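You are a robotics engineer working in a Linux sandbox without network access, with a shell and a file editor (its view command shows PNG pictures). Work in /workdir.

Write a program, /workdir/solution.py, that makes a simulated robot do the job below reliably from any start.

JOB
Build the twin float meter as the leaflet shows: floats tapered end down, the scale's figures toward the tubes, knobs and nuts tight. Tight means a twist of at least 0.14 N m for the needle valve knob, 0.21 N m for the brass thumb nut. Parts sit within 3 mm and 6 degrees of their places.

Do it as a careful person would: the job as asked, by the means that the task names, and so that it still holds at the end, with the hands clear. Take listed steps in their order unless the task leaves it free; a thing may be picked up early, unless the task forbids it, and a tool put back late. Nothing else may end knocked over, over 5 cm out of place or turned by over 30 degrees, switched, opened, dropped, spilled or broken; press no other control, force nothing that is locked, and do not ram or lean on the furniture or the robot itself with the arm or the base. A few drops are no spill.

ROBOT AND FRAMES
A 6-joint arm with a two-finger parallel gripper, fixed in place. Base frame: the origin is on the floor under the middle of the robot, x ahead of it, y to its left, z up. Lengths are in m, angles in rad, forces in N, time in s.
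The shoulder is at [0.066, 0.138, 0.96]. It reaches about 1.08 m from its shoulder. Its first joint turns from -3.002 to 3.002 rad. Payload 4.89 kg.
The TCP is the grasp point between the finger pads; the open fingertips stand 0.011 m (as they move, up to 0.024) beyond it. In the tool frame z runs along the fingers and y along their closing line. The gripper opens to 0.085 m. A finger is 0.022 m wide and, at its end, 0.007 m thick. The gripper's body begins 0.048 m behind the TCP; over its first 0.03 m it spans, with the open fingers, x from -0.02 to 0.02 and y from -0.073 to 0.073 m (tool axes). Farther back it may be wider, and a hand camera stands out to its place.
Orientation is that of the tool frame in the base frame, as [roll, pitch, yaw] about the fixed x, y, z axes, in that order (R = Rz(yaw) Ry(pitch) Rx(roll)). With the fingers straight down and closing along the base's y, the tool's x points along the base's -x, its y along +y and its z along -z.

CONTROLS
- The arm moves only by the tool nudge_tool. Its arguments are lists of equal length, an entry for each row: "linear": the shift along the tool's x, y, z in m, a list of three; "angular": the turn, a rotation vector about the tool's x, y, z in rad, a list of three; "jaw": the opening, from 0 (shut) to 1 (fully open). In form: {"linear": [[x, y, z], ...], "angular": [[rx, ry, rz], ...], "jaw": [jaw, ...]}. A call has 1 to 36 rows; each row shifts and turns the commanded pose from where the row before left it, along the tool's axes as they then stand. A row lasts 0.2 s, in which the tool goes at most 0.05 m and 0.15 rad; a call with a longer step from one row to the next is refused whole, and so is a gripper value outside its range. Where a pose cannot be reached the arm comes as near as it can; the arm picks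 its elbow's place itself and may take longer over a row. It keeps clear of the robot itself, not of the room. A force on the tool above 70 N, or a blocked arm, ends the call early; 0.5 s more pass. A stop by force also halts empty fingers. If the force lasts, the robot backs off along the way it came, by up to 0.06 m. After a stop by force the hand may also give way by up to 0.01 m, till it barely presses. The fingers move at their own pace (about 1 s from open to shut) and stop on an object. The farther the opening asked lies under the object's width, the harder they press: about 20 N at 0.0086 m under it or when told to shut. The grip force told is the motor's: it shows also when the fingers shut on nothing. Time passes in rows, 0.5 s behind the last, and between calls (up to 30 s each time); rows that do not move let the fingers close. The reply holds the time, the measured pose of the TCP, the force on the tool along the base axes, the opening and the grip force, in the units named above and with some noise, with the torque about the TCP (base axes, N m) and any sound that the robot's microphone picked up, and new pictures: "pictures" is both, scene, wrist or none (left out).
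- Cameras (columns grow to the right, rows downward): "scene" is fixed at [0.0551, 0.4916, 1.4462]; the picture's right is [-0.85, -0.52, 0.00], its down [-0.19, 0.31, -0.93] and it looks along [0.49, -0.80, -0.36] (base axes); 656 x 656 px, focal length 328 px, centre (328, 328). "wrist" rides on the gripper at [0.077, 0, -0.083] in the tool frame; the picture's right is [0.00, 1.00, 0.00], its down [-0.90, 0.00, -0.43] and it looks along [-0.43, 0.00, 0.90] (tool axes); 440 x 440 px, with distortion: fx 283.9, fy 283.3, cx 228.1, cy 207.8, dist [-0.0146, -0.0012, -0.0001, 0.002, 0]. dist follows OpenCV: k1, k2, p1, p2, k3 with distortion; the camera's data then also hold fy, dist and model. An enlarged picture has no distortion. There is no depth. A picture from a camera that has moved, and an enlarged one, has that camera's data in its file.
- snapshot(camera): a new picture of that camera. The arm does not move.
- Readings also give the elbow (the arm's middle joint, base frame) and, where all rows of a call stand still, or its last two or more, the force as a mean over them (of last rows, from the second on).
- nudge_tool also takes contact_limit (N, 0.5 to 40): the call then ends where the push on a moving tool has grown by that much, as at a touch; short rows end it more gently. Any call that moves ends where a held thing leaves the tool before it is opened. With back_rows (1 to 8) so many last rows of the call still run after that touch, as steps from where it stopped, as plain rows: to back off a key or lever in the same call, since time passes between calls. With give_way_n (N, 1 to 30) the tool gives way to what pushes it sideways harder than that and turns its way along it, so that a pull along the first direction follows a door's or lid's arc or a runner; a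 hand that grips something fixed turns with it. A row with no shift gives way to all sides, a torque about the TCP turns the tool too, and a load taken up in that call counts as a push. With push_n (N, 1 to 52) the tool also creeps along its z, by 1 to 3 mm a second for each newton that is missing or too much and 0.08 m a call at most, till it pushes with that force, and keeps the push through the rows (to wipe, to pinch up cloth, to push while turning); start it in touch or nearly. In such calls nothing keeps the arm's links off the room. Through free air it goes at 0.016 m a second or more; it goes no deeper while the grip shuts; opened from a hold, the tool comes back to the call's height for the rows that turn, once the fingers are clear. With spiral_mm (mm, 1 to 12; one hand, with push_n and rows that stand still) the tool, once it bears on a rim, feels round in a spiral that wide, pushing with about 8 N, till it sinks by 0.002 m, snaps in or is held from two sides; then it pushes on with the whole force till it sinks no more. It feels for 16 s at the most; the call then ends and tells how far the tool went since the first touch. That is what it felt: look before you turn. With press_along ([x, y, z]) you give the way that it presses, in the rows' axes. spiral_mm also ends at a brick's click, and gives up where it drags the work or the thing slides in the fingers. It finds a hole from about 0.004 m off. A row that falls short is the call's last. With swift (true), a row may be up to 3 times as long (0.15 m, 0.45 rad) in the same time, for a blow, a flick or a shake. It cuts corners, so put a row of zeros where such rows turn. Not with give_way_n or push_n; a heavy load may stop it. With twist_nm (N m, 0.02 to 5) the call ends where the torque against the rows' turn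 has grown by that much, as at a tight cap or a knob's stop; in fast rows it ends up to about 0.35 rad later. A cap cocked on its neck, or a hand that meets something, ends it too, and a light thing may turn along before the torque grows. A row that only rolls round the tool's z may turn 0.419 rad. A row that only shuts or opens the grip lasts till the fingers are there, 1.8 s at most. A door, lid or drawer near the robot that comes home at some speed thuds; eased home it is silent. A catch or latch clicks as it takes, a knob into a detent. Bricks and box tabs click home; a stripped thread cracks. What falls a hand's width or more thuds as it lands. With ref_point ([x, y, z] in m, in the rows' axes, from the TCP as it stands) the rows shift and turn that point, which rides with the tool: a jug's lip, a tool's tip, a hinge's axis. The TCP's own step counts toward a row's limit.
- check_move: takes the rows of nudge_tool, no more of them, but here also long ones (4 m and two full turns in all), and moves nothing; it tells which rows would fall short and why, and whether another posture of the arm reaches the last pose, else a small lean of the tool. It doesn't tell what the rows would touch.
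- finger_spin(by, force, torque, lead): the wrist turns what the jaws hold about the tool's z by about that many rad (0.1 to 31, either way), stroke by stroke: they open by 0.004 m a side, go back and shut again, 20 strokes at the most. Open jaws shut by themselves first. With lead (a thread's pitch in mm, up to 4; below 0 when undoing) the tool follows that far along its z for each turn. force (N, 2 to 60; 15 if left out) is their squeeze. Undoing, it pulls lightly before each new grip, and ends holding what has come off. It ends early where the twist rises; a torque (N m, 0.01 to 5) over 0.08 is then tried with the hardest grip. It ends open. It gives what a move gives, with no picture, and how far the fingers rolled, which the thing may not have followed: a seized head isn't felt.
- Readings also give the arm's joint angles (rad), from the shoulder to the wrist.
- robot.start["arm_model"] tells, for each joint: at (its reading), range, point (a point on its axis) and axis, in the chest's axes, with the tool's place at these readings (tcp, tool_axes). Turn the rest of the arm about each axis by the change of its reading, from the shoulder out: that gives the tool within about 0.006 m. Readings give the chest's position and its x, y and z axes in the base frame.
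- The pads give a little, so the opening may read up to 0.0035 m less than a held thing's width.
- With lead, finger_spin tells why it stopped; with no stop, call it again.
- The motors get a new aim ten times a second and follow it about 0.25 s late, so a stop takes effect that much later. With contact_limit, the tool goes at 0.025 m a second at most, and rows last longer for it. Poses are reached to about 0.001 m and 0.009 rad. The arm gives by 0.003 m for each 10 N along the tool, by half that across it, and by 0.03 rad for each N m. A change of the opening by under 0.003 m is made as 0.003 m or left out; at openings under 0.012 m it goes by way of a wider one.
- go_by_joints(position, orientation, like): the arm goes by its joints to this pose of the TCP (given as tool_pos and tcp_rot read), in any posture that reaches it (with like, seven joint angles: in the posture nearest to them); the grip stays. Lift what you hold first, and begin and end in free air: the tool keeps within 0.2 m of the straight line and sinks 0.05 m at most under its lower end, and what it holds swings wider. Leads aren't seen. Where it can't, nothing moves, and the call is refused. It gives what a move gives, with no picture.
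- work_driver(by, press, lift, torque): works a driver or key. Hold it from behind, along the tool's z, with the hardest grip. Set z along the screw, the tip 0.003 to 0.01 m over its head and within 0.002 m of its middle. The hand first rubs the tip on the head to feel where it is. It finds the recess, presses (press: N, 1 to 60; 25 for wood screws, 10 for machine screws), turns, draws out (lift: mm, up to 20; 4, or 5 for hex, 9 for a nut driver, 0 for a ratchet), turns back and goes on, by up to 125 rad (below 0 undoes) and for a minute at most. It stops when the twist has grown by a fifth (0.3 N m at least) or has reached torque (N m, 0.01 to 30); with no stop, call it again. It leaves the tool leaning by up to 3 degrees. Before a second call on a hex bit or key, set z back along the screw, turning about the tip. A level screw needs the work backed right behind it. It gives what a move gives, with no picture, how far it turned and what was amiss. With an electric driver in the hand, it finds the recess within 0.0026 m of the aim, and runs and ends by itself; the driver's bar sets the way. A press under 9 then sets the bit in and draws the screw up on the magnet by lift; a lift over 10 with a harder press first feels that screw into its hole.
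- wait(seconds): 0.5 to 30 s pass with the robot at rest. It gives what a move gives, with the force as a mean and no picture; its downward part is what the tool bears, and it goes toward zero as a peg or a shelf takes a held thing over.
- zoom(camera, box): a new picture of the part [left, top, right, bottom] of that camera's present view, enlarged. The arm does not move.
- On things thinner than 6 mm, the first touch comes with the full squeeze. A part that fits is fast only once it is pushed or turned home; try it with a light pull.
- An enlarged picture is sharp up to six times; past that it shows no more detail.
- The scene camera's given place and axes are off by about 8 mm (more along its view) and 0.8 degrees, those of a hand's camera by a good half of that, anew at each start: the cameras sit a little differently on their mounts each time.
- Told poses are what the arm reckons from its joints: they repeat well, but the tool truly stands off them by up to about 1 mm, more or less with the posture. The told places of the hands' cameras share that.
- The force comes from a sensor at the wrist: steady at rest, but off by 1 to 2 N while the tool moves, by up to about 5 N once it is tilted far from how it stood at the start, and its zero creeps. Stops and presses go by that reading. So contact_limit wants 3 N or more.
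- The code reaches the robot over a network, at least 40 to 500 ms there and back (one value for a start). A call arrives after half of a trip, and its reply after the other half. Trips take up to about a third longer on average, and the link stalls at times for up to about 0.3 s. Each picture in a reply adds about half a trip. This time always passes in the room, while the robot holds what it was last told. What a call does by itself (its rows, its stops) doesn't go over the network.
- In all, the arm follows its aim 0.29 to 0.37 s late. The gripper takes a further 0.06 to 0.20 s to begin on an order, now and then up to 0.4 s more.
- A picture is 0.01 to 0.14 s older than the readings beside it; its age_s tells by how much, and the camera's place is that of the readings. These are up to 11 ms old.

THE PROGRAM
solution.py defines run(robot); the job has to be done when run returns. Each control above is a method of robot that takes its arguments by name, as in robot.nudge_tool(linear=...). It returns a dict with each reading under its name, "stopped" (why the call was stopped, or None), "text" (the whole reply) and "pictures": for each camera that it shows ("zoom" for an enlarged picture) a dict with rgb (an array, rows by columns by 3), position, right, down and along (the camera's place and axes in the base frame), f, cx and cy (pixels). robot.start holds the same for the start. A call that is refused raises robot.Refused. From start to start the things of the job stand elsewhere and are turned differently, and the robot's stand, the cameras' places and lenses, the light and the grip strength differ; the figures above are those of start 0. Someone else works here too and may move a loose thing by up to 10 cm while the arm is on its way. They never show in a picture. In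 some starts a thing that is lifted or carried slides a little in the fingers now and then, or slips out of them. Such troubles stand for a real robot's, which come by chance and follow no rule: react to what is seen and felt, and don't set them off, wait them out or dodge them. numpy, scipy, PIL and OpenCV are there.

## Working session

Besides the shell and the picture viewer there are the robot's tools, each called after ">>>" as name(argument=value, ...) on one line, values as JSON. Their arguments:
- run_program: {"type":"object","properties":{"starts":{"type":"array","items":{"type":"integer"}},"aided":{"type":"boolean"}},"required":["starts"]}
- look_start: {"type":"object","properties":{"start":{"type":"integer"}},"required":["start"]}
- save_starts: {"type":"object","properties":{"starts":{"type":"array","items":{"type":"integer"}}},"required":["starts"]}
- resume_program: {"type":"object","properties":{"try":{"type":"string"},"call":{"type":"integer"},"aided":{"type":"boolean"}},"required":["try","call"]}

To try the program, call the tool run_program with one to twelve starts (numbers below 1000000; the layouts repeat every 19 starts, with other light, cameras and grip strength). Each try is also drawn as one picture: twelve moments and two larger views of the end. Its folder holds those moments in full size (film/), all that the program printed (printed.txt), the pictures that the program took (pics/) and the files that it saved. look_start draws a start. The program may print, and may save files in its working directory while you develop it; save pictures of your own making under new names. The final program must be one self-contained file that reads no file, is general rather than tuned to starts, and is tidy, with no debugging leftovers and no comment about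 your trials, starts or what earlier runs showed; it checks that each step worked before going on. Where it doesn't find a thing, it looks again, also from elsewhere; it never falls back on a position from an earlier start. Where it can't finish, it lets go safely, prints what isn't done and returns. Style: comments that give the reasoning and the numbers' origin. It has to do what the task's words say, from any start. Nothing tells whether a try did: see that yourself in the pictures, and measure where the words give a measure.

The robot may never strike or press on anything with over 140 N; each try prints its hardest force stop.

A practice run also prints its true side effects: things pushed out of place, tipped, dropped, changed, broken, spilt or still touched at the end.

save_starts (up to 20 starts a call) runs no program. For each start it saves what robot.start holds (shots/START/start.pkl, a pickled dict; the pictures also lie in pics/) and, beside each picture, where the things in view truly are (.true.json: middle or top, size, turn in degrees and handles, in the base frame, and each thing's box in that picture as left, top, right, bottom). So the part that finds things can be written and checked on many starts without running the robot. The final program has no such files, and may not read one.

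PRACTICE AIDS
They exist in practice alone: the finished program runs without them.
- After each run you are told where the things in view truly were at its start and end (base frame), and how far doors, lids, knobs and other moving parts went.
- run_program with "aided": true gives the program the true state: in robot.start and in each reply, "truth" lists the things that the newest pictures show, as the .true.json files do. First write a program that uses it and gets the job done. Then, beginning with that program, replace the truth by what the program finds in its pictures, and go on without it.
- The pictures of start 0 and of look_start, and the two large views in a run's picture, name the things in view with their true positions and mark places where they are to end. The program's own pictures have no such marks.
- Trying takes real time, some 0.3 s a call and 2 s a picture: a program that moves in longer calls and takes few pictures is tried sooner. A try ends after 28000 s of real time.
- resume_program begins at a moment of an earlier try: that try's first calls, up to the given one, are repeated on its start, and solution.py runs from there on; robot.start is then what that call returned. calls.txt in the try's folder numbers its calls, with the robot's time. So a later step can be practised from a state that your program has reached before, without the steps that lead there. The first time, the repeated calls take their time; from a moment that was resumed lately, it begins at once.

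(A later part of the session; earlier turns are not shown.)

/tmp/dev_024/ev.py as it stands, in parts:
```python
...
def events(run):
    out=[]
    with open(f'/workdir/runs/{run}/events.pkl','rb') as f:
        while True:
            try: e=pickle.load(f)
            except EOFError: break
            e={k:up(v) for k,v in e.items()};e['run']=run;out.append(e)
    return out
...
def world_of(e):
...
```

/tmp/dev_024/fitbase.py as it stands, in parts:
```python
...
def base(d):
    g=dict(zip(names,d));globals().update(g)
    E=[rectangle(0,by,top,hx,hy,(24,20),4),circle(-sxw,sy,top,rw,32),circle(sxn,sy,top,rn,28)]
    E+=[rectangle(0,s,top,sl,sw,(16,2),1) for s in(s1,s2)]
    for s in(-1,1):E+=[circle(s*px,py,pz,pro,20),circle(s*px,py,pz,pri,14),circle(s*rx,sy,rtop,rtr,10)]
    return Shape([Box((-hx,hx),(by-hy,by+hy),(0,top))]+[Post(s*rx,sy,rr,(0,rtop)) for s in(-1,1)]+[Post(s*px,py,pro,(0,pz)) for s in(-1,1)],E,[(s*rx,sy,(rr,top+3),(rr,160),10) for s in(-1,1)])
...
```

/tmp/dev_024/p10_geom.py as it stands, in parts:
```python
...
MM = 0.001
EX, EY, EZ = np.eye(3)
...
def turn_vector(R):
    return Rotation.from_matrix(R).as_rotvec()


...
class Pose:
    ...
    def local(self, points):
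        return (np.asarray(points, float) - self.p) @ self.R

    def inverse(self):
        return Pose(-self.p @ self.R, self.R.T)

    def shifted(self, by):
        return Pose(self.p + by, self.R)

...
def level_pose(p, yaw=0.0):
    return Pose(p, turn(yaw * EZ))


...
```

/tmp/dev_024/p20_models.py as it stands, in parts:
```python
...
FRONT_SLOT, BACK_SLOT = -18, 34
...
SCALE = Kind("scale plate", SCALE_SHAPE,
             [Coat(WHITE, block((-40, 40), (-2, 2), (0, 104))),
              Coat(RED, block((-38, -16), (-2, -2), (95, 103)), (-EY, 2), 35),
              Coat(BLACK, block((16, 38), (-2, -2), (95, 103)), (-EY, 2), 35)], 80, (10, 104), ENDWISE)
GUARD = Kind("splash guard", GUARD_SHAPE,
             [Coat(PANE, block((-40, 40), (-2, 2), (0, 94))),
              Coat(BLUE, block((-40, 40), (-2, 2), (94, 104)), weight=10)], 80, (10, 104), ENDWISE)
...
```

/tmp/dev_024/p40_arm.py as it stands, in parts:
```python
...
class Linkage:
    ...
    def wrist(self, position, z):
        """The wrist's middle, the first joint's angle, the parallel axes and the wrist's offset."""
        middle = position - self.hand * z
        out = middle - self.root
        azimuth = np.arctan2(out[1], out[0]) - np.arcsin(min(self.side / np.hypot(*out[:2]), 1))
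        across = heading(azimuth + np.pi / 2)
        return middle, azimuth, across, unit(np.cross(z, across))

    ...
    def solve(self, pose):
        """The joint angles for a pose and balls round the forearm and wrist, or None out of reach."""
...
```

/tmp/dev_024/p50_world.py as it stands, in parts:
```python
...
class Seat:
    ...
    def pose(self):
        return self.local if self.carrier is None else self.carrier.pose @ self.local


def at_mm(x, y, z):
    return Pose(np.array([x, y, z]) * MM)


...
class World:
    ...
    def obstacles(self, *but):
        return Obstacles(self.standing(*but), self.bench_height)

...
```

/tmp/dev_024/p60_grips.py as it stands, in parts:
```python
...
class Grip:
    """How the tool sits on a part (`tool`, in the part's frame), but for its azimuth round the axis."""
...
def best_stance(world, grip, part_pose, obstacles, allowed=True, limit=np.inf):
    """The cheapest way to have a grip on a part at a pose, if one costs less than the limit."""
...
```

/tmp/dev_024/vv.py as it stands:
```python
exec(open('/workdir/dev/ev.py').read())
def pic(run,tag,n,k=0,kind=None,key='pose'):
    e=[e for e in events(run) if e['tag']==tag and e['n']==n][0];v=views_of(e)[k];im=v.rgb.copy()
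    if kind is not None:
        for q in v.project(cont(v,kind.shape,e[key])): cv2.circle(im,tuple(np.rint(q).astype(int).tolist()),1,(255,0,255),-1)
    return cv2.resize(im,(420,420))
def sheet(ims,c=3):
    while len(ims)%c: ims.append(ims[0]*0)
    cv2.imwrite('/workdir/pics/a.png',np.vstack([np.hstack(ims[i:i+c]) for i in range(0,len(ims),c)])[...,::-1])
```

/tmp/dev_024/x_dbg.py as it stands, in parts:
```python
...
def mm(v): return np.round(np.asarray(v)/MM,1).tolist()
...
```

```bash
cd /workdir; cat dev/p65_recognise.py; cat dev/x_plates.py dev/x_drop.py dev/x_set.py dev/x_layout.py
```

```text
# --------------------------------------------------------- recognising parts

@functools.lru_cache(None)
def attitudes(kind):
    """The ways in which a part may stand, lean or lie, as rotations."""
    # Each entry has a turn about y, then a tilt about x (degrees), and how many headings are tried.
    if kind.turned:
        ways = [(0, 0, 1), (0, 22, 8), (0, 56, 12), (0, 90, 20), (0, 124, 12), (0, 158, 8), (0, 180, 1)]
    else:
        ways = [(0, tilt, 24) for tilt in (0, 90, -90, 180)]
        ways += [(spin, tilt, 16) for tilt in (-70, -45, -20, 20, 45, 70) for spin in range(0, 360, 45)] * kind.plate
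        ways += [(spin, tilt, 16) for tilt in (0, 45, 90) for spin in (20, 45, 70, 90)] * kind.mirrored
    return [turn(2 * np.pi * k / count * EZ) @ turn(np.radians(tilt) * EX) @ turn(np.radians(spin) * EY)
            for spin, tilt, count in ways for k in range(count) if 0 <= tilt <= 90 or not kind.mirrored]


def is_level(R):
    return abs(R[2, 2]) > np.cos(0.02)


def apart(kind, a, b):
    """How far apart two poses of a part are, where that is most."""
    return np.linalg.norm(a(kind.hull) - b(kind.hull), axis=1).max()


def in_sight(place, eye, things):
    return not any(blocked(np.array([place + 6 * MM * EZ]), eye, solid, thing.pose)[0]
                   for thing in things for solid in thing.shape.opaque if solid.high[2] > 25 * MM)


def roundness(plan, radius):
    """The lesser of a blurred map's two curvatures: about 1 on a round patch of that radius, 0 on a line."""
    down, across = np.gradient(cv2.GaussianBlur(plan, (0, 0), radius))
    (a, b), c = np.gradient(down), np.gradient(across, axis=1)
    return 5 * radius ** 2 * np.maximum(-(a + c) / 2 - np.hypot((a - c) / 2, b), 0)


class Evidence:
    """What some views show of the paints, but for what the things that are known account for."""

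    def __init__(self, views, known):
        self.views, self.known, self.maps = views, known, {}

    def votes(self, view, paint):
        """For each pixel, from 1 (the paint) to -1 (another); 0 where it tells nothing."""
        if (view, paint) not in self.maps:
            open_to_view = np.ones(view.rgb.shape[:2], np.uint8)
            for thing in self.known:
                for coat in thing.coats:
                    points = thing.pose(coat.points)
                    if coat.paint in (None, paint) and view.camera.local(points)[:, 2].max() > 0.02:
                        cv2.fillConvexPoly(open_to_view, view.outline(points), 0, shift=4)
            self.maps[view, paint] = (2 * view.likeness(paint) - 1) * cv2.erode(open_to_view, np.ones((5, 5)))
        return self.maps[view, paint]

    def share(self, paint, plan, height):
        """For each place at a height, the share of the views that have the paint there."""
        votes = np.array([plan.draw(view, self.votes(view, paint), height) for view in self.views])
        return np.maximum(votes, 0).sum(0) / np.maximum(np.abs(votes).sum(0), 1.5)

    def spots(self, paint, plan, height, allowed, count=6):
        """The places where the views agree best on a patch of the paint, at about a height."""
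        share = self.share(paint, plan, height) * allowed
        if paint is BLACK:
            # The shadows along rims and edges are black too, but they are long, and have no bright cap.
            share = roundness(share + self.share(SILVER, plan, height + 10 * MM) * allowed, 6 * MM / plan.cell)
        else:
            share = cv2.GaussianBlur(share, (0, 0), 3 * MM / plan.cell)
        places = []
        while len(places) < count and share.max() > 0.1:
            # A broad patch gives one place: its middle.
            _, patches = cv2.connectedComponents((share > 0.6 * share.max()).astype(np.uint8))
            patch = patches == patches.flat[share.argmax()]
            places.append(np.r_[plan.places[patch].mean(0), height])
            share[cv2.dilate(patch.astype(np.uint8), np.ones((round(16 * MM / plan.cell) | 1,) * 2)) > 0] = 0
        return places

    def near(self, place, count=4):
        """The views that show a place, one from each standpoint, those that show it best first."""
        def room(view):
            return min(view.side / 2 - np.abs(view.project(place) - view.side / 2).max(), 0.04 * view.scale(place))
        views = sorted((v for v in self.views if v.shows(place, 6) and in_sight(place, v.camera.p, self.known)),
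                       key=room, reverse=True)
        return [v for k, v in enumerate(views)
                if all(np.linalg.norm(v.told.p - w.told.p) > 0.01 for w in views[:k])][:count]


class Shadows:
    """Slides a part's outlines, as the views would cast them on the floor, over the paints there."""
    CELLS = 64

    def __init__(self, evidence, views, kind, place, floor):
        self.kind, self.views, self.place, self.floor = kind, views, place, floor
        self.plan = Plan(place, kind.shape.size * 1.1, kind.shape.size * 2.2 / self.CELLS)
        weights = {coat.paint: coat.weight for coat in kind.coats}
        self.paints = list(weights)
        self.spectra = np.fft.rfft2([[weights[paint] * self.plan.draw(view, evidence.votes(view, paint), floor)
                                      for paint in self.paints] for view in views])

    def slide(self, R):
        """The votes that the part gathers in an attitude where it gathers most, and its pose there."""
        pose = Pose(self.place - R @ self.kind.shape.middle, R)
        pose = pose.shifted((self.floor - pose(self.kind.hull)[:, 2].min()) * EZ)
        labels = np.zeros((len(self.views), self.CELLS, self.CELLS), np.uint8)
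        for view, drawn in zip(self.views, labels):
            eye = view.camera.p
            for coat in self.kind.coats:
                if coat.shows(pose.local(eye)):
                    rays = pose(coat.points) - eye
                    cast = eye[:2] + rays[:, :2] * (self.floor - eye[2]) / np.minimum(rays[:, 2:], -0.02)
                    cells = np.rint(16 * (cast - self.plan.corner) / self.plan.cell).astype(np.int32)
                    cv2.fillConvexPoly(drawn, cv2.convexHull(cells), 1 + self.paints.index(coat.paint), shift=4)
        outlines = labels[:, None] == 1 + np.arange(len(self.paints))[:, None, None]
        votes = np.fft.irfft2((self.spectra * np.fft.rfft2(outlines).conj()).sum((0, 1)))
        reach = self.CELLS // 4
        votes = np.roll(votes, (reach, reach), (0, 1))[:2 * reach + 1, :2 * reach + 1]
        row, column = np.unravel_index(votes.argmax(), votes.shape)
        return votes.max(), pose.shifted(np.array([column - reach, row - reach, 0]) * self.plan.cell)

    def polish(self, votes, pose):
        """Tries small turns of the part; one that stands level stays so."""
        for step in (0.16, 0.08, 0.04, 0.02):
            axes = [EZ] + [unit(np.cross(pose.axis, EZ)), pose.axis][:0 if is_level(pose.R) else 2 - self.kind.turned]
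            for axis in axes:
                tries = [self.slide(turn(s * step * axis) @ pose.R) for s in (-1, 1)]
                votes, pose = max([(votes, pose)] + tries, key=lambda t: t[0])
        return pose


def rest(world, kind, pose):
    """The pose moved onto the floor that its lowest point is near to."""
    points = pose(kind.hull)
    lowest = points[points[:, 2] < points[:, 2].min() + 0.5 * MM].mean(0)
    return pose.shifted((world.floor(lowest + 3 * MM * EZ) - points[:, 2].min()) * EZ)


class Finding:
    """A part fitted to some views from a first pose, and how well they bear it out.

    `cover` is the share of its outline that has the right paint, `spill` the share of the rim
    round it that has its paint too, and `support` the share of its edges that are seen.
    `votes` is the sum of all votes within its outline.
    """

    def __init__(self, evidence, views, kind, pose, stiffness, search):
        others = [(thing.shape, thing.pose) for thing in evidence.known
                  if np.linalg.norm(thing.middle - pose.p) < thing.shape.size / 2 + 0.12]
        wide = max(kind.shape.size / 30 / MM, 2.5)
        fit = Fit(views, kind.shape, pose, (wide, 0.8 * wide, 0.6 * wide, 1.5, 1.5, 1, 1), stiffness, others, search)
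        self.kind, self.pose, self.support, self.points = kind, fit.pose, fit.support, fit.points
        inside, outside = [[0]], [[-1]]
        for view, slack in zip(views, fit.slack):
            pose, labels = fit.pose.shifted(slack), np.zeros(view.rgb.shape[:2], np.uint8)
            for k, coat in enumerate(kind.coats):
                if coat.shows(pose.local(view.camera.p)):
                    cv2.fillConvexPoly(labels, view.outline(pose(coat.points)), k + 1, shift=4)
            scale = view.scale(pose(kind.shape.middle))
            rim = cv2.dilate(labels, np.ones((round(6 * MM * scale) | 1,) * 2)) > 0
            free, stride = np.isinf(view.hand_depth), max(round((scale * 0.7 * MM) ** 2), 1)
            inside += [evidence.votes(view, coat.paint)[(labels == k + 1) & free][::stride].repeat(coat.weight)
                       for k, coat in enumerate(kind.coats)]
            outside.append(evidence.votes(view, kind.paint)[rim & (labels == 0) & free][::stride])
        self.cover, self.spill = (np.maximum(v, 0).sum() / max(np.abs(v).sum(), 0.5 * len(v))
                                  for v in map(np.concatenate, (inside, outside)))
        self.votes = np.concatenate(inside).sum()
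        self.discord = 0.1 * np.mean((fit.slack ** 2).sum(1)) / (2 * MM) ** 2
        # What shows less than a third of its edges proves little.
        whole = sum(len(kind.shape.contour(fit.pose.local(view.camera.p)).points) for view in views)
        self.quality = (self.cover - self.spill + self.support - self.discord) * min(3 * self.points / whole, 1)

    @property
    def middle(self):
        return self.pose(self.kind.shape.middle)


def sliding(evidence, views, kind, pose, search):
    """The finding for a part that keeps its height, and stays level if it was."""
    tilting = 1e5 if is_level(pose.R) else 0
    return Finding(evidence, views, kind, pose, (0, 0, 1e3, tilting, tilting, 0), search)


def resting(world, evidence, views, kind, pose, search):
    """The finding for a loose part, which stays on its floor."""
    finding = sliding(evidence, views, kind, pose, search)
    settled = rest(world, kind, finding.pose)
    return sliding(evidence, views, kind, settled, 4) if abs(settled.p[2] - finding.pose.p[2]) > 0.5 * MM else finding


WELL_SEEN = 0.65  # a right pose shows 0.7 to 0.9 of an opaque part's edges, a wrong one about 0.3


def likeliest(findings):
    """Edges that are found count for a pose and those that are missing against it, however many it has."""
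    points, votes = max(f.points for f in findings), max(max(f.votes for f in findings), 1)
    # A plate that is seen edge on covers little, and so easily has the right paint all over.
    return max(findings, key=lambda f: (f.votes / votes - f.discord if f.kind.plate else f.quality - f.support)
               + (f.support - 0.3) * f.points / points + 0.04 * is_level(f.pose.R))


def shaken(world, evidence, views, finding):
    """Fits again from attitudes close by while many edges are missing: the fit may have caught on wrong ones."""
    kind = finding.kind
    for step in np.array([9, 14]) * MM / kind.shape.size:
        if finding.support > WELL_SEEN:
            break
        axes = [heading(k * np.pi / 3) for k in range(6)] + [s * EZ for s in (-1, -0.5, 0.5, 1) if not kind.turned]
        poses = [rest(world, kind, finding.pose.turned(step * axis, finding.middle)) for axis in axes]
        finding = likeliest([finding] + [resting(world, evidence, views, kind, pose, 4) for pose in poses])
    upright = EZ * np.sign(finding.pose.axis[2])
    if not is_level(finding.pose.R) and angle(finding.pose.axis, upright) < 0.2:
        pose = rest(world, kind, finding.pose.turned(swing(finding.pose.axis, upright), finding.middle))
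        finding = likeliest([finding, resting(world, evidence, views, kind, pose, 4)])
    return finding


def bedded(kind, pose, heights):
    """The pose in which a plate would lie on ground of some heights: on the lowest plane that clears them all."""
    middle, up = pose(kind.shape.middle), pose.R[:, 1] * np.sign(pose.R[2, 1])
    points = pose(np.array(list(itertools.product(range(-38, 39, 4), [0], range(2, 103, 4)))) * MM)
    terms = np.c_[(middle - points)[:, :2], np.ones(len(points))]
    plane = linprog((0, 0, 1), -terms, -heights(points), bounds=(None, None)).x
    return pose.turned(swing(up, np.r_[plane[:2], 1]), middle).shifted((plane[2] + 2 * MM - middle[2]) * EZ)


def toppled(world, evidence, views, finding):
    """A plate may also lie or lean on other things: it is tried lying higher up, and in all poses round its top."""
    kind, obstacles = finding.kind, world.obstacles()
    balls = Thing(kind.name, kind.shape).balls() * [1, 1, 1, 0.5]

    def afloat(pose):
        return Finding(evidence, views, kind, pose, (0, 0, 0, 0, 0, 0), 4)

    def touches(pose, within):
        return abs(obstacles.clearance(placed(balls, pose))) < within

    findings = [finding, afloat(finding.pose)]
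    place = (finding.pose(kind.coats[-1].points).mean(0) + finding.middle) / 2
    for height in world.floor(finding.middle) + np.array([0, 8, 16, 24]) * MM:
        shadows = Shadows(evidence, views, kind, place, height)
        lying = max((shadows.slide(R) for R in attitudes(kind) if abs(R[2, 1]) > 0.99), key=lambda t: t[0])
        findings.append(afloat(shadows.polish(*lying)))
    pose = likeliest(findings).pose
    poses = [pose.turned(a * pose.R[:, 0], pose((0, 0, 99 * MM))) for a in np.arange(0.1, 6.2, 0.1)]
    findings += [afloat(pose) for pose in poses if touches(pose, 7 * MM)]
    best = likeliest([f for f in findings if touches(f.pose, 4 * MM)] or findings)
    if abs(best.pose.R[2, 1]) < 0.85:
        return best
    # What it lies on tells its slope better than the pictures do; but it may only just miss that.
    lying = likeliest([Finding(evidence, views, kind, bedded(kind, best.pose, under), (0, 0, 1e5, 1e7, 1e7, 0), 6)
                       for under in (obstacles.tops, lambda points: np.full(len(points), world.floor(best.middle)))])
    return lying if lying.quality > best.quality - 0.15 or apart(kind, lying.pose, best.pose) < 6 * MM else best


def leaning(pose):
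    """The poses of a plate in a slot, whose play lets it lean by about 3 degrees."""
    return [pose.turned(lean * pose.R[:, 0], pose((0, 0, 8 * MM))) for lean in (0, 0.048, -0.048)]


def cocked(pose):
    """The poses of a plate with one corner down in a slot, and its lower edge on the slot's end, 16 mm higher."""
    return [pose @ at_mm(s * (run - 41), 0, 0) @ Pose(R=turn(s * np.arctan2(16, run) * EY)) @ at_mm(-s * 40, 0, 0)
            for run in (76, 62, 48) for s in (-1, 1)]


def red_corner(views, pose):
    """How well the views bear out the red corner that the scale has on its face, at a pose."""
    corner = pose(segment((-36, -2, 99), (-18, -2, 99), 9).points)
    return sum((view.sample(view.likeness(RED), view.project(corner)[None]) - 0.3).mean()
               for view in views if pose.local(view.camera.p)[1] < -0.05 and view.shows(corner).all())


def facing(world, views, kind, pose):
    """Of the poses in which a plate has the same outline, the one that it is taken to have."""
    if kind is GUARD:
        # Its faces are alike: the one that is to the front, or else on top, counts as its front.
        return max(pose, pose @ level_pose((0, 0, 0), np.pi), key=lambda p: p.R[:, 1] @ (world.base.pose.R[:, 1] - EZ))
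    # Where no mark shows, it has turned the least since it was last seen.
    poses = [pose] + [pose.turned(np.pi * axis, pose(kind.shape.middle)) for axis in pose.R.T]
    return max(poses, key=lambda p: red_corner(views, p) + 0.02 * np.trace(p.R @ world.attitude.T))


def recognise(world, evidence, kind, place, thorough=True):
    """The best finding for a part of a kind that may be near a place, or None without a view of it."""
    holders = [seat.pose for seat in world.holders
               if kind in seat.kinds and np.linalg.norm(seat.pose(kind.shape.middle) - place) < kind.shape.size / 4]
    if kind.plate:
        holders = [pose for holder in holders for pose in leaning(holder) + cocked(holder)]
    if not evidence.near(place):
        return None
    for ways in (attitudes(kind)[::3], attitudes(kind))[:1 + thorough]:
        views = evidence.near(place)
        shadows = Shadows(evidence, views, kind, place, world.floor(place))
        tries = sorted((shadows.slide(R) for R in ways), key=lambda t: -t[0])
        votes, pose = tries[0]
        if votes > 0 and evidence.near(pose(kind.shape.middle)):
            place = pose(kind.shape.middle)
    # Either end up is always tried, and the best few of the other attitudes that differ from each other.
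    level, tilted = [], []
    for votes, pose in tries:
        picks, most = (level, 1 + thorough) if is_level(pose.R) else (tilted, 1 + 2 * thorough)
        if len(picks) < most and all(angle(pose.axis, other.axis) > 0.6 for other in picks):
            picks.append(shadows.polish(votes, pose))
    search = 2 + kind.shape.size / 15 / MM
    held = [sliding(evidence, views, kind, pose, search) for pose in holders]
    level, tilted = ([resting(world, evidence, views, kind, pose, search) for pose in poses]
                     for poses in (level, tilted))
    findings = [likeliest(group) for group in (level + held, tilted) if group]
    if thorough and likeliest(findings).support < WELL_SEEN:
        findings = [shaken(world, evidence, views, finding) for finding in findings]
    best = likeliest(findings)
    if kind.plate:
        slotted = [f for f, holder in zip(held, holders)
                   if abs(holder.local(f.pose.p)[1]) < 2.5 * MM and f.quality > max(best.quality - 0.15, 0.9)]
        if slotted:
            best = likeliest(slotted)
        elif thorough:
            best = toppled(world, evidence, views, best)
        best.pose = facing(world, views, kind, best.pose)
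    return best
# stress: plates only, dropped again and again; some forced shoves
def truth_of(name,B): return [(np.round(B.local(t['centre'])/MM).tolist(),t['tilt']) for t in SPY[0].T.values() if name in t['name']]
def jobrun(self):
    n=layout(self.world.robot);say('layout',n)
    if n not in DROPS: return _jobrun(self)
    w,h,f=self.world,self.hands,self.finder
    rng=np.random.default_rng(int(w.robot.start['pictures']['wrist']['rgb'].sum())+SEED)
    CAP[0]=DROPCAP;f.find_fixtures();report(self)
    for kind in [(WIDE_STOP,NARROW_FLOAT),(NUT,WIDE_BUSH),(NARROW_STOP,HEAD)][int(rng.integers(3))]:
        p=[p for p in w.parts if p.kind is kind][0];say('===== shove',kind.name,truth_of(kind.name,w.base.pose))
        try: h.shove(p)
        except Trouble as e: say('TROUBLE',e)
        last=p.middle;p.pose=None;f.find(p,last)
    for step in STEPS[10:12]:
        p=[p for p in w.parts if p.kind is step.kind][0];t0=SPY[0].clock
        for cycle in range(5):
            say('=====',step.kind.name,cycle);DROP['due']=int(rng.integers(0,20))
            try:
                if p.on_base is not None:
                    p.on_base=None
                    try:
                        h.advance(p,h.stopovers(p)[0]);last=p.middle
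                    except Trouble as e: say('TROUBLE',e);last=h.recover(p)
                    w.attitude,p.pose=p.pose.R,None;DROP['due']=None;f.find(p,last)
                self.fit_part(step);self.done+=1
            except Trouble as e:
                say('FAILED',step.kind.name,e);DROP['due']=None
                if p.pose is None: w.parts.remove(p)
                break
            if SPY[0].clock-t0>DROPCAP*0.36: break
Job.run=jobrun
# stress: lets go of parts on the way, in the layouts of DROPS
import os
DROP=dict(on=False,rng=None,due=None)
_pass=World.pass_through
def pass_through(self,corners,**o):
    if self.held is not None and DROP['due'] is not None:
        poses=[q for a,b in zip(corners,corners[1:]) for q in self.arm.linkage.way(a,b,0.04,0.14)]
        if DROP['due']<len(poses):
            arm=self.arm;k=DROP['due'];DROP['due']=None
            arm.follow(poses[:k+1],rest=0);P=arm.pose@self.in_hand
            say('DROP',self.held.name,'from',np.round(self.base.pose.local(P.p)/MM).tolist())
            arm.set_gap(min(arm.gap+6*MM,FULL_GAP));arm.set_gap(0)
            raise Trouble('dropped on purpose')
        DROP['due']-=len(poses)
    _pass(self,corners,**o)
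World.pass_through=pass_through
NEEDS={2:[4,6,8,12,13,14],3:[5,7,9,12,13,14],4:[6,8,12,13,14],5:[7,9,12,13,14],8:[12,13,14],9:[12,13,14],12:[13,14]}
_jobrun=Job.run
def jobrun(self):
    n=layout(self.world.robot);say('layout',n,os.getcwd())
    if n not in DROPS: return _jobrun(self)
    rng=np.random.default_rng(int(self.world.robot.start['pictures']['wrist']['rgb'].sum())+SEED)
    Screwing.__enter__=lambda s:s;Screwing.__exit__=lambda s,*a:None;Screwing.screw_in=Screwing.tighten=lambda s:None
    for s in STEPS:
        if s.kind in THREADS: s.end=s.release
    CAP[0]=DROPCAP;self.finder.find_fixtures();report(self);skip=set()
    for i,step in enumerate(STEPS):
        if i in skip: continue
        say('=====',step.kind.name);big=step.kind.plate or step.kind is HEAD
        DROP['due']=int(rng.integers(0,22 if step.kind.plate else 16)) if rng.random()<(0.9 if big else PDROP) else None
        try: self.fit_part(step);self.done+=1
        except Trouble as e:
            say('FAILED',step.kind.name,e);skip|=set(NEEDS.get(i,[]));DROP['due']=None
            for p in [p for p in self.world.parts if p.kind is step.kind and p.pose is None][:1]: self.world.parts.remove(p)
Job.run=jobrun
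_find=Finder.find
def find(self,part,last_seen=None):
    _find(self,part,last_seen)
    c=[t for t in SPY[0].T.values() if part.name in t['name']];B=self.world.base.pose
    say('FOUND',None if part.pose is None else (np.round(B.local(part.middle)/MM).tolist(),round(np.degrees(angle(part.pose.axis,EZ)))),'true',[(np.round(B.local(t['centre'])/MM).tolist(),t['tilt']) for t in c])
Finder.find=find
DROPS=set(range(19));SEED=0;PDROP=0.4;DROPCAP=1900
SIG={0: [0.06, 0.49, 1.45, -0.04], 1: [0.22, 0.64, 1.45, -0.82], 2: [0.06, -0.5, 1.28, -0.85], 3: [0.23, -0.5, 1.44, -0.24], 4: [0.4, -0.5, 1.28, -0.79], 5: [0.4, 0.64, 1.29, -0.84], 6: [0.22, -0.65, 1.44, -1.0], 7: [0.4, 0.64, 1.45, -1.44], 8: [0.4, -0.65, 1.44, -1.09], 9: [0.22, -0.5, 1.44, -0.21], 10: [0.4, 0.49, 1.45, -0.81], 11: [0.22, -0.64, 1.28, -1.65], 12: [0.06, -0.65, 1.28, -0.69], 13: [0.4, 0.64, 1.28, -1.36], 14: [0.4, -0.65, 1.44, -0.46], 15: [0.4, -0.65, 1.28, -1.3], 16: [0.4, 0.64, 1.29, -1.06], 17: [0.23, 0.64, 1.29, -0.11], 18: [0.06, -0.65, 1.28, -0.93]}
def layout(robot):
    s=robot.start;v=np.r_[s['pictures']['scene']['position'],s['joint angles'][0]]
    return min(SIG,key=lambda n:np.abs(v-SIG[n]).sum())
```

```bash
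cd /workdir; cat > /tmp/a.py <<'E'
exec(open('/workdir/dev/vv.py').read())
ev=events('024_start1021')
for n in (416,610,773):
    e=[e for e in ev if e['n']==n][0];w=world_of(e);L=w.arm.linkage
    seat=w.base.pose@at_mm(0,FRONT_SLOT,24)
    st=best_stance(w,Grip(SCALE,w.in_hand.inverse()),w.base.pose@at_mm(0,FRONT_SLOT,24)@level_pose((0,0,0),np.pi),w.obstacles(),np.array([True,False]))
    P=st.pose.shifted(14.3*MM*EZ);a,b=L.solve(P)
    middle,az,across,ahead=L.wrist(P.p,P.axis);corner=middle-L.offset*ahead
    print(np.round(a,2),'corner z',mm(corner[2]-w.bench_height),'ahead',ahead.round(2),'base xy',mm(w.base.pose.local(corner)),'min ball',mm((b[:,2]-b[:,3]).min()-w.bench_height), L.hand,L.offset,L.side)
E
python3 /tmp/a.py; cat dev/p70_eyes.py; grep -n "def blocked" -A22 dev/p30_vision.py dev/p10_geom.py dev/p20_models.py | cut -c1-170; grep -n "class View" -A75 dev/p30_vision.py | cut -c1-170
```

```text
[-0.64  0.98  2.03  4.4   1.72  0.03] corner z 68.0 ahead [ 0.14 -0.11  0.98] base xy [2.6, -286.6, 68.0] min ball 16.0 0.24203794 0.09995814000000003 0.133999
[-0.64  0.98  2.04  4.41  1.71  0.03] corner z 68.5 ahead [ 0.14 -0.11  0.98] base xy [2.9, -288.1, 68.5] min ball 16.5 0.24203794 0.09995814000000003 0.133999
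[-0.64  0.98  2.03  4.41  1.72  0.03] corner z 67.3 ahead [ 0.14 -0.1   0.98] base xy [2.6, -286.4, 67.3] min ball 15.3 0.24203794 0.09995814000000003 0.133999


# ------------------------------------------------------------------- looking

class Eyes:
    """Takes the wrist camera to where it sees a thing, and fits the thing to what it shows."""

    def __init__(self, world):
        self.world, self.arm, self.mount = world, world.arm, Mount()
        self.lens = View(world.robot.start["pictures"]["wrist"], self.mount)
        self.seat = self.arm.pose.inverse() @ self.lens.told

    def camera_at(self, pose):
        return pose @ self.seat @ self.mount.error

    def zoom(self, target, span):
        """An enlarged picture, about a span (m) wide at the target, from where the arm stands."""
        q = self.camera_at(self.arm.pose).local(target)
        side = self.lens.side
        # Beyond six times an enlargement shows no more.
        half = int(np.clip(self.lens.f * span / 2 / q[2], side / 12, side / 2 - 1))
        column, row = np.clip(self.lens.centre + self.lens.f * q[:2] / q[2], half, side - half).astype(int).tolist()
        reply = self.world.robot.zoom(camera="wrist", box=[column - half, row - half, column + half, row + half])
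        view = View(reply["pictures"]["zoom"], self.mount)
        view.note_hand(placed(gripper_balls(round(self.arm.gap / MM)), self.arm.pose))
        return view

    def gaze(self, target, azimuth, slant, distance):
        """The tool's pose at which the camera looks at the target from an azimuth, a slant off the vertical."""
        back = np.sin(slant) * heading(azimuth) + np.cos(slant) * EZ
        right = -heading(azimuth + np.pi / 2)
        return Pose(target + distance * back, np.c_[right, np.cross(-back, right), -back]) @ self.seat.inverse()

    def face(self, target, azimuth, slant, distance):
        """Faces a target from the given side, or from the nearest one that is within reach and has a free view."""
        # Open fingers leave the widest view.
        gap = FULL_GAP if self.world.held is None else None
        balls, obstacles = gripper_balls(round(gap / MM)) if gap else self.world.moving_balls(), self.world.obstacles()
        others = [thing for thing in self.world.standing() if thing.distance(target) > 6 * MM]
        changes = itertools.product(np.arange(-2.4, 2.5, 0.3), (0, -0.2, 0.2), (0, 0.04, 0.08, -0.06, 0.14, -0.12))
        poses = (self.gaze(target, azimuth + aside, slant + flatter, distance + farther)
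                 for aside, flatter, farther in sorted(changes, key=lambda change: np.abs(change) @ (1, 2, 6)))
        free = (pose for pose in poses if self.world.clearance(pose, balls, obstacles) > 20 * MM
                and in_sight(target, self.camera_at(pose).p, others))
        for pose in itertools.islice(free, 8):
            with contextlib.suppress(NoWay):
                return self.world.travel(pose, gap)
        raise NoWay("no place to look from")

    def look(self, target, span, azimuth, slant, distance):
        self.face(target, azimuth, slant, distance)
        return self.zoom(target, span)
dev/p10_geom.py:201:def blocked(points, eye, solid, pose=None, skin=0.15 * MM):
dev/p10_geom.py-202-    """Which of the points are hidden from the eye by the solid, which stands at the pose."""
dev/p10_geom.py-203-    if pose is not None:
dev/p10_geom.py-204-        points, eye = pose.local(points), pose.local(eye)
dev/p10_geom.py-205-    ray = eye - points
dev/p10_geom.py-206-    length = np.linalg.norm(ray, axis=1)
dev/p10_geom.py-207-    ray = ray / length[:, None]
dev/p10_geom.py-208-    with np.errstate(divide="ignore", invalid="ignore"):
dev/p10_geom.py-209-        a, b = (solid.low - MM - points) / ray, (solid.high + MM - points) / ray
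dev/p10_geom.py-210-    enter = np.maximum(np.nanmax(np.minimum(a, b), 1), 0.4 * MM)
dev/p10_geom.py-211-    leave = np.minimum(np.nanmin(np.maximum(a, b), 1), length)
dev/p10_geom.py-212-    hidden = np.zeros(len(points), bool)
dev/p10_geom.py-213-    near = np.flatnonzero(enter < leave)
dev/p10_geom.py-214-    if len(near):
dev/p10_geom.py-215-        # The steps are closest where the ray sets out, since a point's own body hides it there.
dev/p10_geom.py-216-        t = enter[near, None] + (leave - enter)[near, None] * np.linspace(0, 1, 22) ** 1.5
dev/p10_geom.py-217-        hidden[near] = (solid.distance(points[near, None] + t[..., None] * ray[near, None]) < -skin).any(1)
dev/p10_geom.py-218-    return hidden
dev/p10_geom.py-219-
dev/p10_geom.py-220-
dev/p10_geom.py-221-class Shape:
dev/p10_geom.py-222-    """A thing made of simple solids, all opaque unless told otherwise, with the edges by which it is recognised."""
dev/p10_geom.py-223-
8:class View:
9-    """A picture without distortion, and where its camera stood.
10-
11-    The camera's frame has x to the picture's right, y down and z along the view. The mount is
12-    shared by all views of one camera.
13-    """
14-    SECTORS = 8
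15-
16-    def __init__(self, picture, mount):
17-        self.rgb, self.mount = picture["rgb"], mount
18-        self.f, self.centre = picture["f"], np.array([picture["cx"], picture["cy"]]) - 0.5
19-        u, _, vt = np.linalg.svd(np.c_[picture["right"], picture["down"], picture["along"]])
20-        self.told = Pose(picture["position"], u @ vt)
21-        self.side = self.rgb.shape[0]
22-        # A root evens out the contrast between dark and bright parts of the picture.
23-        self.tone = cv2.GaussianBlur((self.rgb.astype(np.float32) / 255 + 0.03) ** 0.7, (0, 0), 0.8)
24-        self.hand_depth = np.full(self.rgb.shape[:2], np.inf, np.float32)
25-        self.hsv = None
26-
27-    def likeness(self, paint):
28-        """How much each pixel looks like the paint, from 0 to 1."""
29-        if self.hsv is None:
30-            balanced = cv2.GaussianBlur(self.rgb * (self.mount.gain / 255).astype(np.float32), (0, 0), 1.2)
31-            self.hsv = cv2.cvtColor(balanced, cv2.COLOR_RGB2HSV)
32-            self.hsv[..., 0] = (self.hsv[..., 0] + 60) % 360 - 60
33-            self.hsv[..., 1] = 1 - np.abs(1 - self.hsv[..., 1]) ** self.mount.vividness
34-        # The median drops the thin seams in which two other colours mix to this one.
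35-        return cv2.medianBlur(paint.likeness(self.hsv), 5)
36-
37-    @functools.cached_property
38-    def edge_maps(self):
39-        """For step edges and dark lines, and for each sector of their normal: where they are, 0 to 255."""
40-        dx, dy = (cv2.Sobel(self.tone, -1, *order, scale=1 / 8) for order in ((1, 0), (0, 1)))
41-        strength, grey = np.sqrt((dx ** 2 + dy ** 2).sum(2)) + 1e-6, self.tone.mean(2)
42-        crest = (strength / cv2.dilate(strength, np.ones((5, 5)))) ** 4 * np.minimum(strength / (4 * FAINT), 1)
43-        maps = np.zeros((2, self.SECTORS, *grey.shape), np.uint8)
44-        for k in range(self.SECTORS):
45-            x, y, _ = heading(np.pi * k / self.SECTORS).tolist()
46-            beside = [cv2.warpAffine(grey, np.array([[1, 0, s * x], [0, 1, s * y]]), grey.shape,
47-                                     borderMode=cv2.BORDER_REPLICATE) for s in (-2, 2)]
48-            step = crest * (((x * dx + y * dy) ** 2).sum(2) / strength ** 2) ** 4
49-            line = np.clip((np.minimum(*beside) - grey - FAINT) / (4 * FAINT), 0, 1)
50-            for kind, found in ((STEP_EDGE, step), (DARK_LINE, line)):
51-                maps[kind, k] = 255 * cv2.GaussianBlur(cv2.dilate(found, np.ones((3, 3))), (0, 0), 1)
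52-        return maps
53-
54-    def outline(self, points):
55-        """The convex outline of points in the picture, in sixteenths of a pixel."""
56-        return cv2.convexHull(np.rint(16 * np.clip(self.project(points), -5e4, 5e4)).astype(np.int32))
57-
58-    def note_hand(self, balls):
59-        """Marks how far off the hand is wherever it is in the picture."""
60-        depth, pixels = self.camera.local(balls[:, :3])[:, 2], self.project(balls[:, :3])
61-        radii = (1.7 * MM + 2.5 * balls[:, 3]) * self.f / np.maximum(depth, 0.01)
62-        inside = (depth > 0.03) & (np.abs(pixels - self.side / 2).max(1) < self.side / 2 + radii)
63-        for k in sorted(np.flatnonzero(inside), key=lambda k: -depth[k]):
64-            cv2.circle(self.hand_depth, np.rint(pixels[k]).astype(int).tolist(), int(radii[k]) + 1, float(depth[k]), -1)
65-
66-    @property
67-    def camera(self):
68-        return self.told @ self.mount.error
69-
70-    def project(self, points):
71-        q = self.camera.local(points)
72-        return self.centre + self.f * q[..., :2] / np.maximum(q[..., 2:], 0.005)
73-
74-    def scale(self, point):
75-        """Pixels per metre at a point."""
76-        return self.f / max(self.camera.local(point)[2], 0.005)
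77-
78-    def shows(self, points, border=2):
79-        """Which points fall inside the picture and aren't behind the gripper."""
80-        pixels = self.project(points)
81-        inside = ((pixels > border) & (pixels < self.side - 1 - border)).all(-1)
82-        at = np.clip(np.rint(pixels), 0, self.side - 1).astype(int)
83-        depth = self.camera.local(points)[..., 2]
```

```bash
cd /workdir; cat > /tmp/a.py <<'E'
exec(open('/workdir/dev/vv.py').read())
import os
for run in sorted(os.listdir('runs')):
    if run[:3] not in ('022','023','024','021'): continue
    ev=events(run);e=[e for e in ev if e['tag']=='survey'][0];w=world_of(e)
    out=[]
    for k,h in ((SCALE,w.holders[2]),(GUARD,w.holders[3])):
        p=[p for p in w.parts if p.kind is k]
        if p: L=h.pose.inverse()@p[0].pose; out.append((mm(L((0,0,0.008))),np.degrees(turn_vector(L.R)).round(1).tolist()))
    print(run,out, mm(w.base.pose.local(w.holders[2].pose.p)))
E
python3 /tmp/a.py; grep -n "def spot_trays" -A32 dev/p75_fixtures.py; sed -n 70,92p dev/p20_models.py; grep -n "feel\|slot\|plan" runs/023_start1015/log.txt | sed -n '/plan [0-9]/,$p' | tail -42 | cut -c1-150
```

```text
021_start101 [] [244.7, 87.6, 4.0]
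021_start102 [] [251.9, 51.9, 4.0]
021_start107 [] [233.1, 71.8, 4.0]
021_start96 [] [259.9, 61.7, 4.0]
021_start97 [] [244.1, 54.6, 4.0]
021_start99 [] [276.8, 15.1, 4.0]
022_start114 [] [239.4, 85.7, 4.0]
022_start118 [] [277.1, 14.7, 4.0]
022_start120 [] [243.6, 87.5, 4.0]
022_start122 [] [269.7, 45.4, 4.0]
022_start126 [] [233.4, 71.9, 4.0]
022_start127 [] [270.9, 77.3, 4.0]
023_start1007 [] [239.1, 85.9, 4.0]
023_start1010 [] [251.7, 56.2, 4.0]
023_start1011 [] [276.8, 15.1, 4.0]
023_start1012 [] [254.5, 47.7, 4.0]
023_start1013 [] [244.5, 87.4, 4.0]
023_start1015 [] [269.2, 45.0, 4.0]
024_start1016 [] [262.9, 29.2, 4.0]
024_start1017 [] [272.6, 69.3, 4.0]
024_start1018 [] [264.4, 63.2, 4.0]
024_start1020 [] [-235.9, 45.7, 4.0]
024_start1021 [] [270.9, 71.7, 4.0]
024_start1022 [] [243.2, 60.2, 4.0]
80:def spot_trays(overview, views, base):
81-    """The trays to both sides of the base; their holders tell which is which."""
82-    fits = []
83-    for side in (-1, 1):
84-        pose = match_pattern(overview, lightness(overview, 0.3), TRAY_PATTERN, TRAY_RIM,
85-                             base @ Pose((side * 0.27, -0.05, 0)), 0.1, 0.6)
86-        near = [view for view in views if view.shows(pose(box_corners(TUBE_TRAY))).any()]
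87-        fits.append([Fit(near, shape, pose, (8, 6, 4, 3, 2, 1.5, 1.5), LEVEL) for shape in (TUBE_TRAY, FRAME_TRAY)])
88-    (left_tube, left_frame), (right_tube, right_frame) = fits
89-    return max((left_tube, right_frame), (right_tube, left_frame), key=lambda pair: pair[0].support + pair[1].support)
90-
91-
92-def balance(mount, views, trays):
93-    """Sets the camera's gains and vividness so that the trays and the bench take on their true colours."""
94-    floor = np.array(list(itertools.product(range(-110, 111, 10), range(-110, 111, 10), [TRAY_FLOOR]))) * MM
95-    floors = np.concatenate([tray.pose(floor) for tray in trays])
96-    # Parts cover only a small share of both, so the medians are theirs.
97-    beige = np.concatenate([view.sample(view.rgb, view.project(floors)[None])[0, view.shows(floors)] for view in views])
98-    blue = np.concatenate([view.rgb[bench_blue(view.rgb)][::9] for view in views])
99-    seen, true = np.log([np.median(beige, 0), np.median(blue, 0)]), np.log(FURNITURE)
100-    seen_tint, true_tint = (colours - colours.mean(1, keepdims=True) for colours in (seen, true))
101-    mount.vividness = np.linalg.norm(true_tint[0] - true_tint[1]) / np.linalg.norm(seen_tint[0] - seen_tint[1])
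102-    mount.gain = np.exp(true.mean() - seen.mean() + (true_tint / mount.vividness - seen_tint).mean(0))
TRAY_FLOOR, TRAY_RIM = 4, 12


def tray_shape(holders, edges):
    rims = [Box((-125, 125), sorted((s * 126, s * 130)), (0, TRAY_RIM)) for s in (-1, 1)]
    rims += [Box(sorted((s * 121, s * 125)), (-130, 130), (0, TRAY_RIM)) for s in (-1, 1)]
    return Shape([Box((-125, 125), (-130, 130), (0, TRAY_FLOOR))] + rims + holders,
                 [rectangle(0, 0, TRAY_RIM, 124.3 - w, 129.3 - w, (30, 30), 5) for w in (0, 3)] + edges)


TUBE_HOLDERS = ((-60.5, 84, 16.5), (39.5, 84, 13.5))
KNOB_HOLDERS = ((-88, -87), (-28, -87))
SCALE_HOLDER, GUARD_HOLDER = 103.5, 47.5
TUBE_TRAY = tray_shape([Post(x, y, r, (0, 16)) for x, y, r in TUBE_HOLDERS],
                       [circle(x, y, 16, r - w, 16) for x, y, r in TUBE_HOLDERS for w in (0, 3)])
FRAME_TRAY = tray_shape([Box((-46, 46), (y - 6, y + 6), (0, 20)) for y in (SCALE_HOLDER, GUARD_HOLDER)]
                        + [Post(x, y, 7, (0, 12)) for x, y in KNOB_HOLDERS],
                        [rectangle(0, y, 20, 46, 6, (10, 2)) for y in (SCALE_HOLDER, GUARD_HOLDER)]
                        + [circle(x, y, 12, r, 10) for x, y in KNOB_HOLDERS for r in (3.5, 7)])


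# An A3 sheet that leans back by 27 degrees. It is found within 6 mm, so it is made 8 mm wider.
LEAFLET = Shape([Tent(218, 135, 260, 270)], [])
372:  1852  641 feel [0.0, 0.0, 0.0] above 5.7 off [-0.2, -0.2, 5.7]
374:  1858  644 feel [0.1, -0.4, -0.0] above 0.0 off [1.1, -0.1, 0.0]
375:  1858  644 slot end False [36.8, 0.4, 10.0] [ 0.3  0.3 -0.1]
378:  1862  646 slot above 14.6
382:  1886  655 feel [0.0, 0.0, 0.0] above 5.4 off [-0.7, -0.2, 5.4]
385:  1893  659 feel [0.1, -0.4, -0.0] above 5.3 off [-0.1, -0.9, 5.3]
388:  1900  663 feel [-0.1, 0.4, 0.0] above 5.5 off [-0.6, 1.1, 5.5]
390:  1906  666 feel [0.3, -0.9, -0.0] above 0.1 off [0.8, -0.7, 0.1]
391:  1906  666 slot end False [36.9, 1.0, 10.0] [ 0.6  0.7 -0.2]
394:  1911  668 slot above 14.6
398:  1937  677 feel [0.0, 0.0, 0.0] above 5.5 off [-0.3, -0.3, 5.5]
400:  1943  680 feel [-0.1, 0.4, 0.0] above -0.1 off [0.2, 0.8, -0.1]
401:  1943  680 slot end False [37.2, 0.5, 10.0] [ 0.9  1.1 -0.7]
404:  1947  682 slot above 13.6
408:  1971  691 feel [0.0, 0.0, 0.0] above 5.3 off [-0.2, -0.5, 5.4]
410:  1977  694 feel [-0.1, 0.4, 0.0] above 0.2 off [-0.7, 0.6, 0.2]
411:  1977  694 slot end False [36.8, 0.7, 10.0] [ 1.3  0.4 -0.2]
414:  1982  696 slot above 14.5
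417:  2004  704 feel [0.0, 0.0, 0.0] above -0.2 off [-0.4, 0.2, -0.2]
418:  2004  704 slot end False [36.9, -0.0, 9.9] [ 0.8  0.  -0.7]
421:  2008  706 slot above 13.6
425:  2032  715 feel [0.0, 0.0, 0.0] above 5.4 off [0.6, -0.3, 5.4]
427:  2038  718 feel [-0.1, 0.4, 0.0] above -0.8 off [-0.6, 0.5, -0.7]
428:  2038  718 slot end False [36.8, 0.5, 9.8] [ 1.1  0.2 -0.9]
431:  2043  720 slot above 14.1
435:  2066  729 feel [0.0, 0.0, 0.0] above 5.6 off [0.6, -0.4, 5.5]
437:  2072  732 feel [-0.1, 0.4, 0.0] above -0.5 off [0.0, 0.4, -0.6]
438:  2072  732 slot end False [37.1, 0.5, 9.9] [ 1.2  0.5 -1. ]
441:  2076  734 slot above 13.6
445:  2102  744 plan seat 0.73 grip [0.0, 3.9, 89.3] 10 slant 11
451:  2143  757 feel [0.0, 0.0, 0.0] above -0.0 off [-0.6, -0.3, -0.0]
452:  2145  758 slot end True [39.6, 0.5, 9.8] [2.8 0.  0.1]
456:  2153  761 slot above 0.2
459:  2157  764 plan seat 1.09 grip [-0.0, 0.0, 31.3] 10 slant 10
467:  2199  780 feel [0.0, 0.0, 0.0] above 0.2 off [0.2, -0.1, 0.2]
470:  2203  783 plan seat 1.31 grip [4.0, 0.0, 32.8] 0 slant 21
478:  2238  799 feel [0.0, 0.0, 0.0] above -0.1 off [0.0, -0.0, -0.1]
495:  2354  823 plan seat 3.26 grip [11.7, 0.0, 30.2] 30 slant 24
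503:  2395  839 feel [0.0, 0.0, 0.0] above 7.2 off [0.1, -0.4, 7.2]
506:  2402  843 feel [1.8, 0.0, 0.0] above 8.6 off [2.0, -0.3, 8.6]
509:  2409  847 feel [-1.8, 0.0, 0.0] above 7.3 off [-0.9, -0.1, 7.3]
512:  2417  851 feel [0.9, 1.6, 0.0] above 0.1 off [-0.3, 0.8, 0.1]
```

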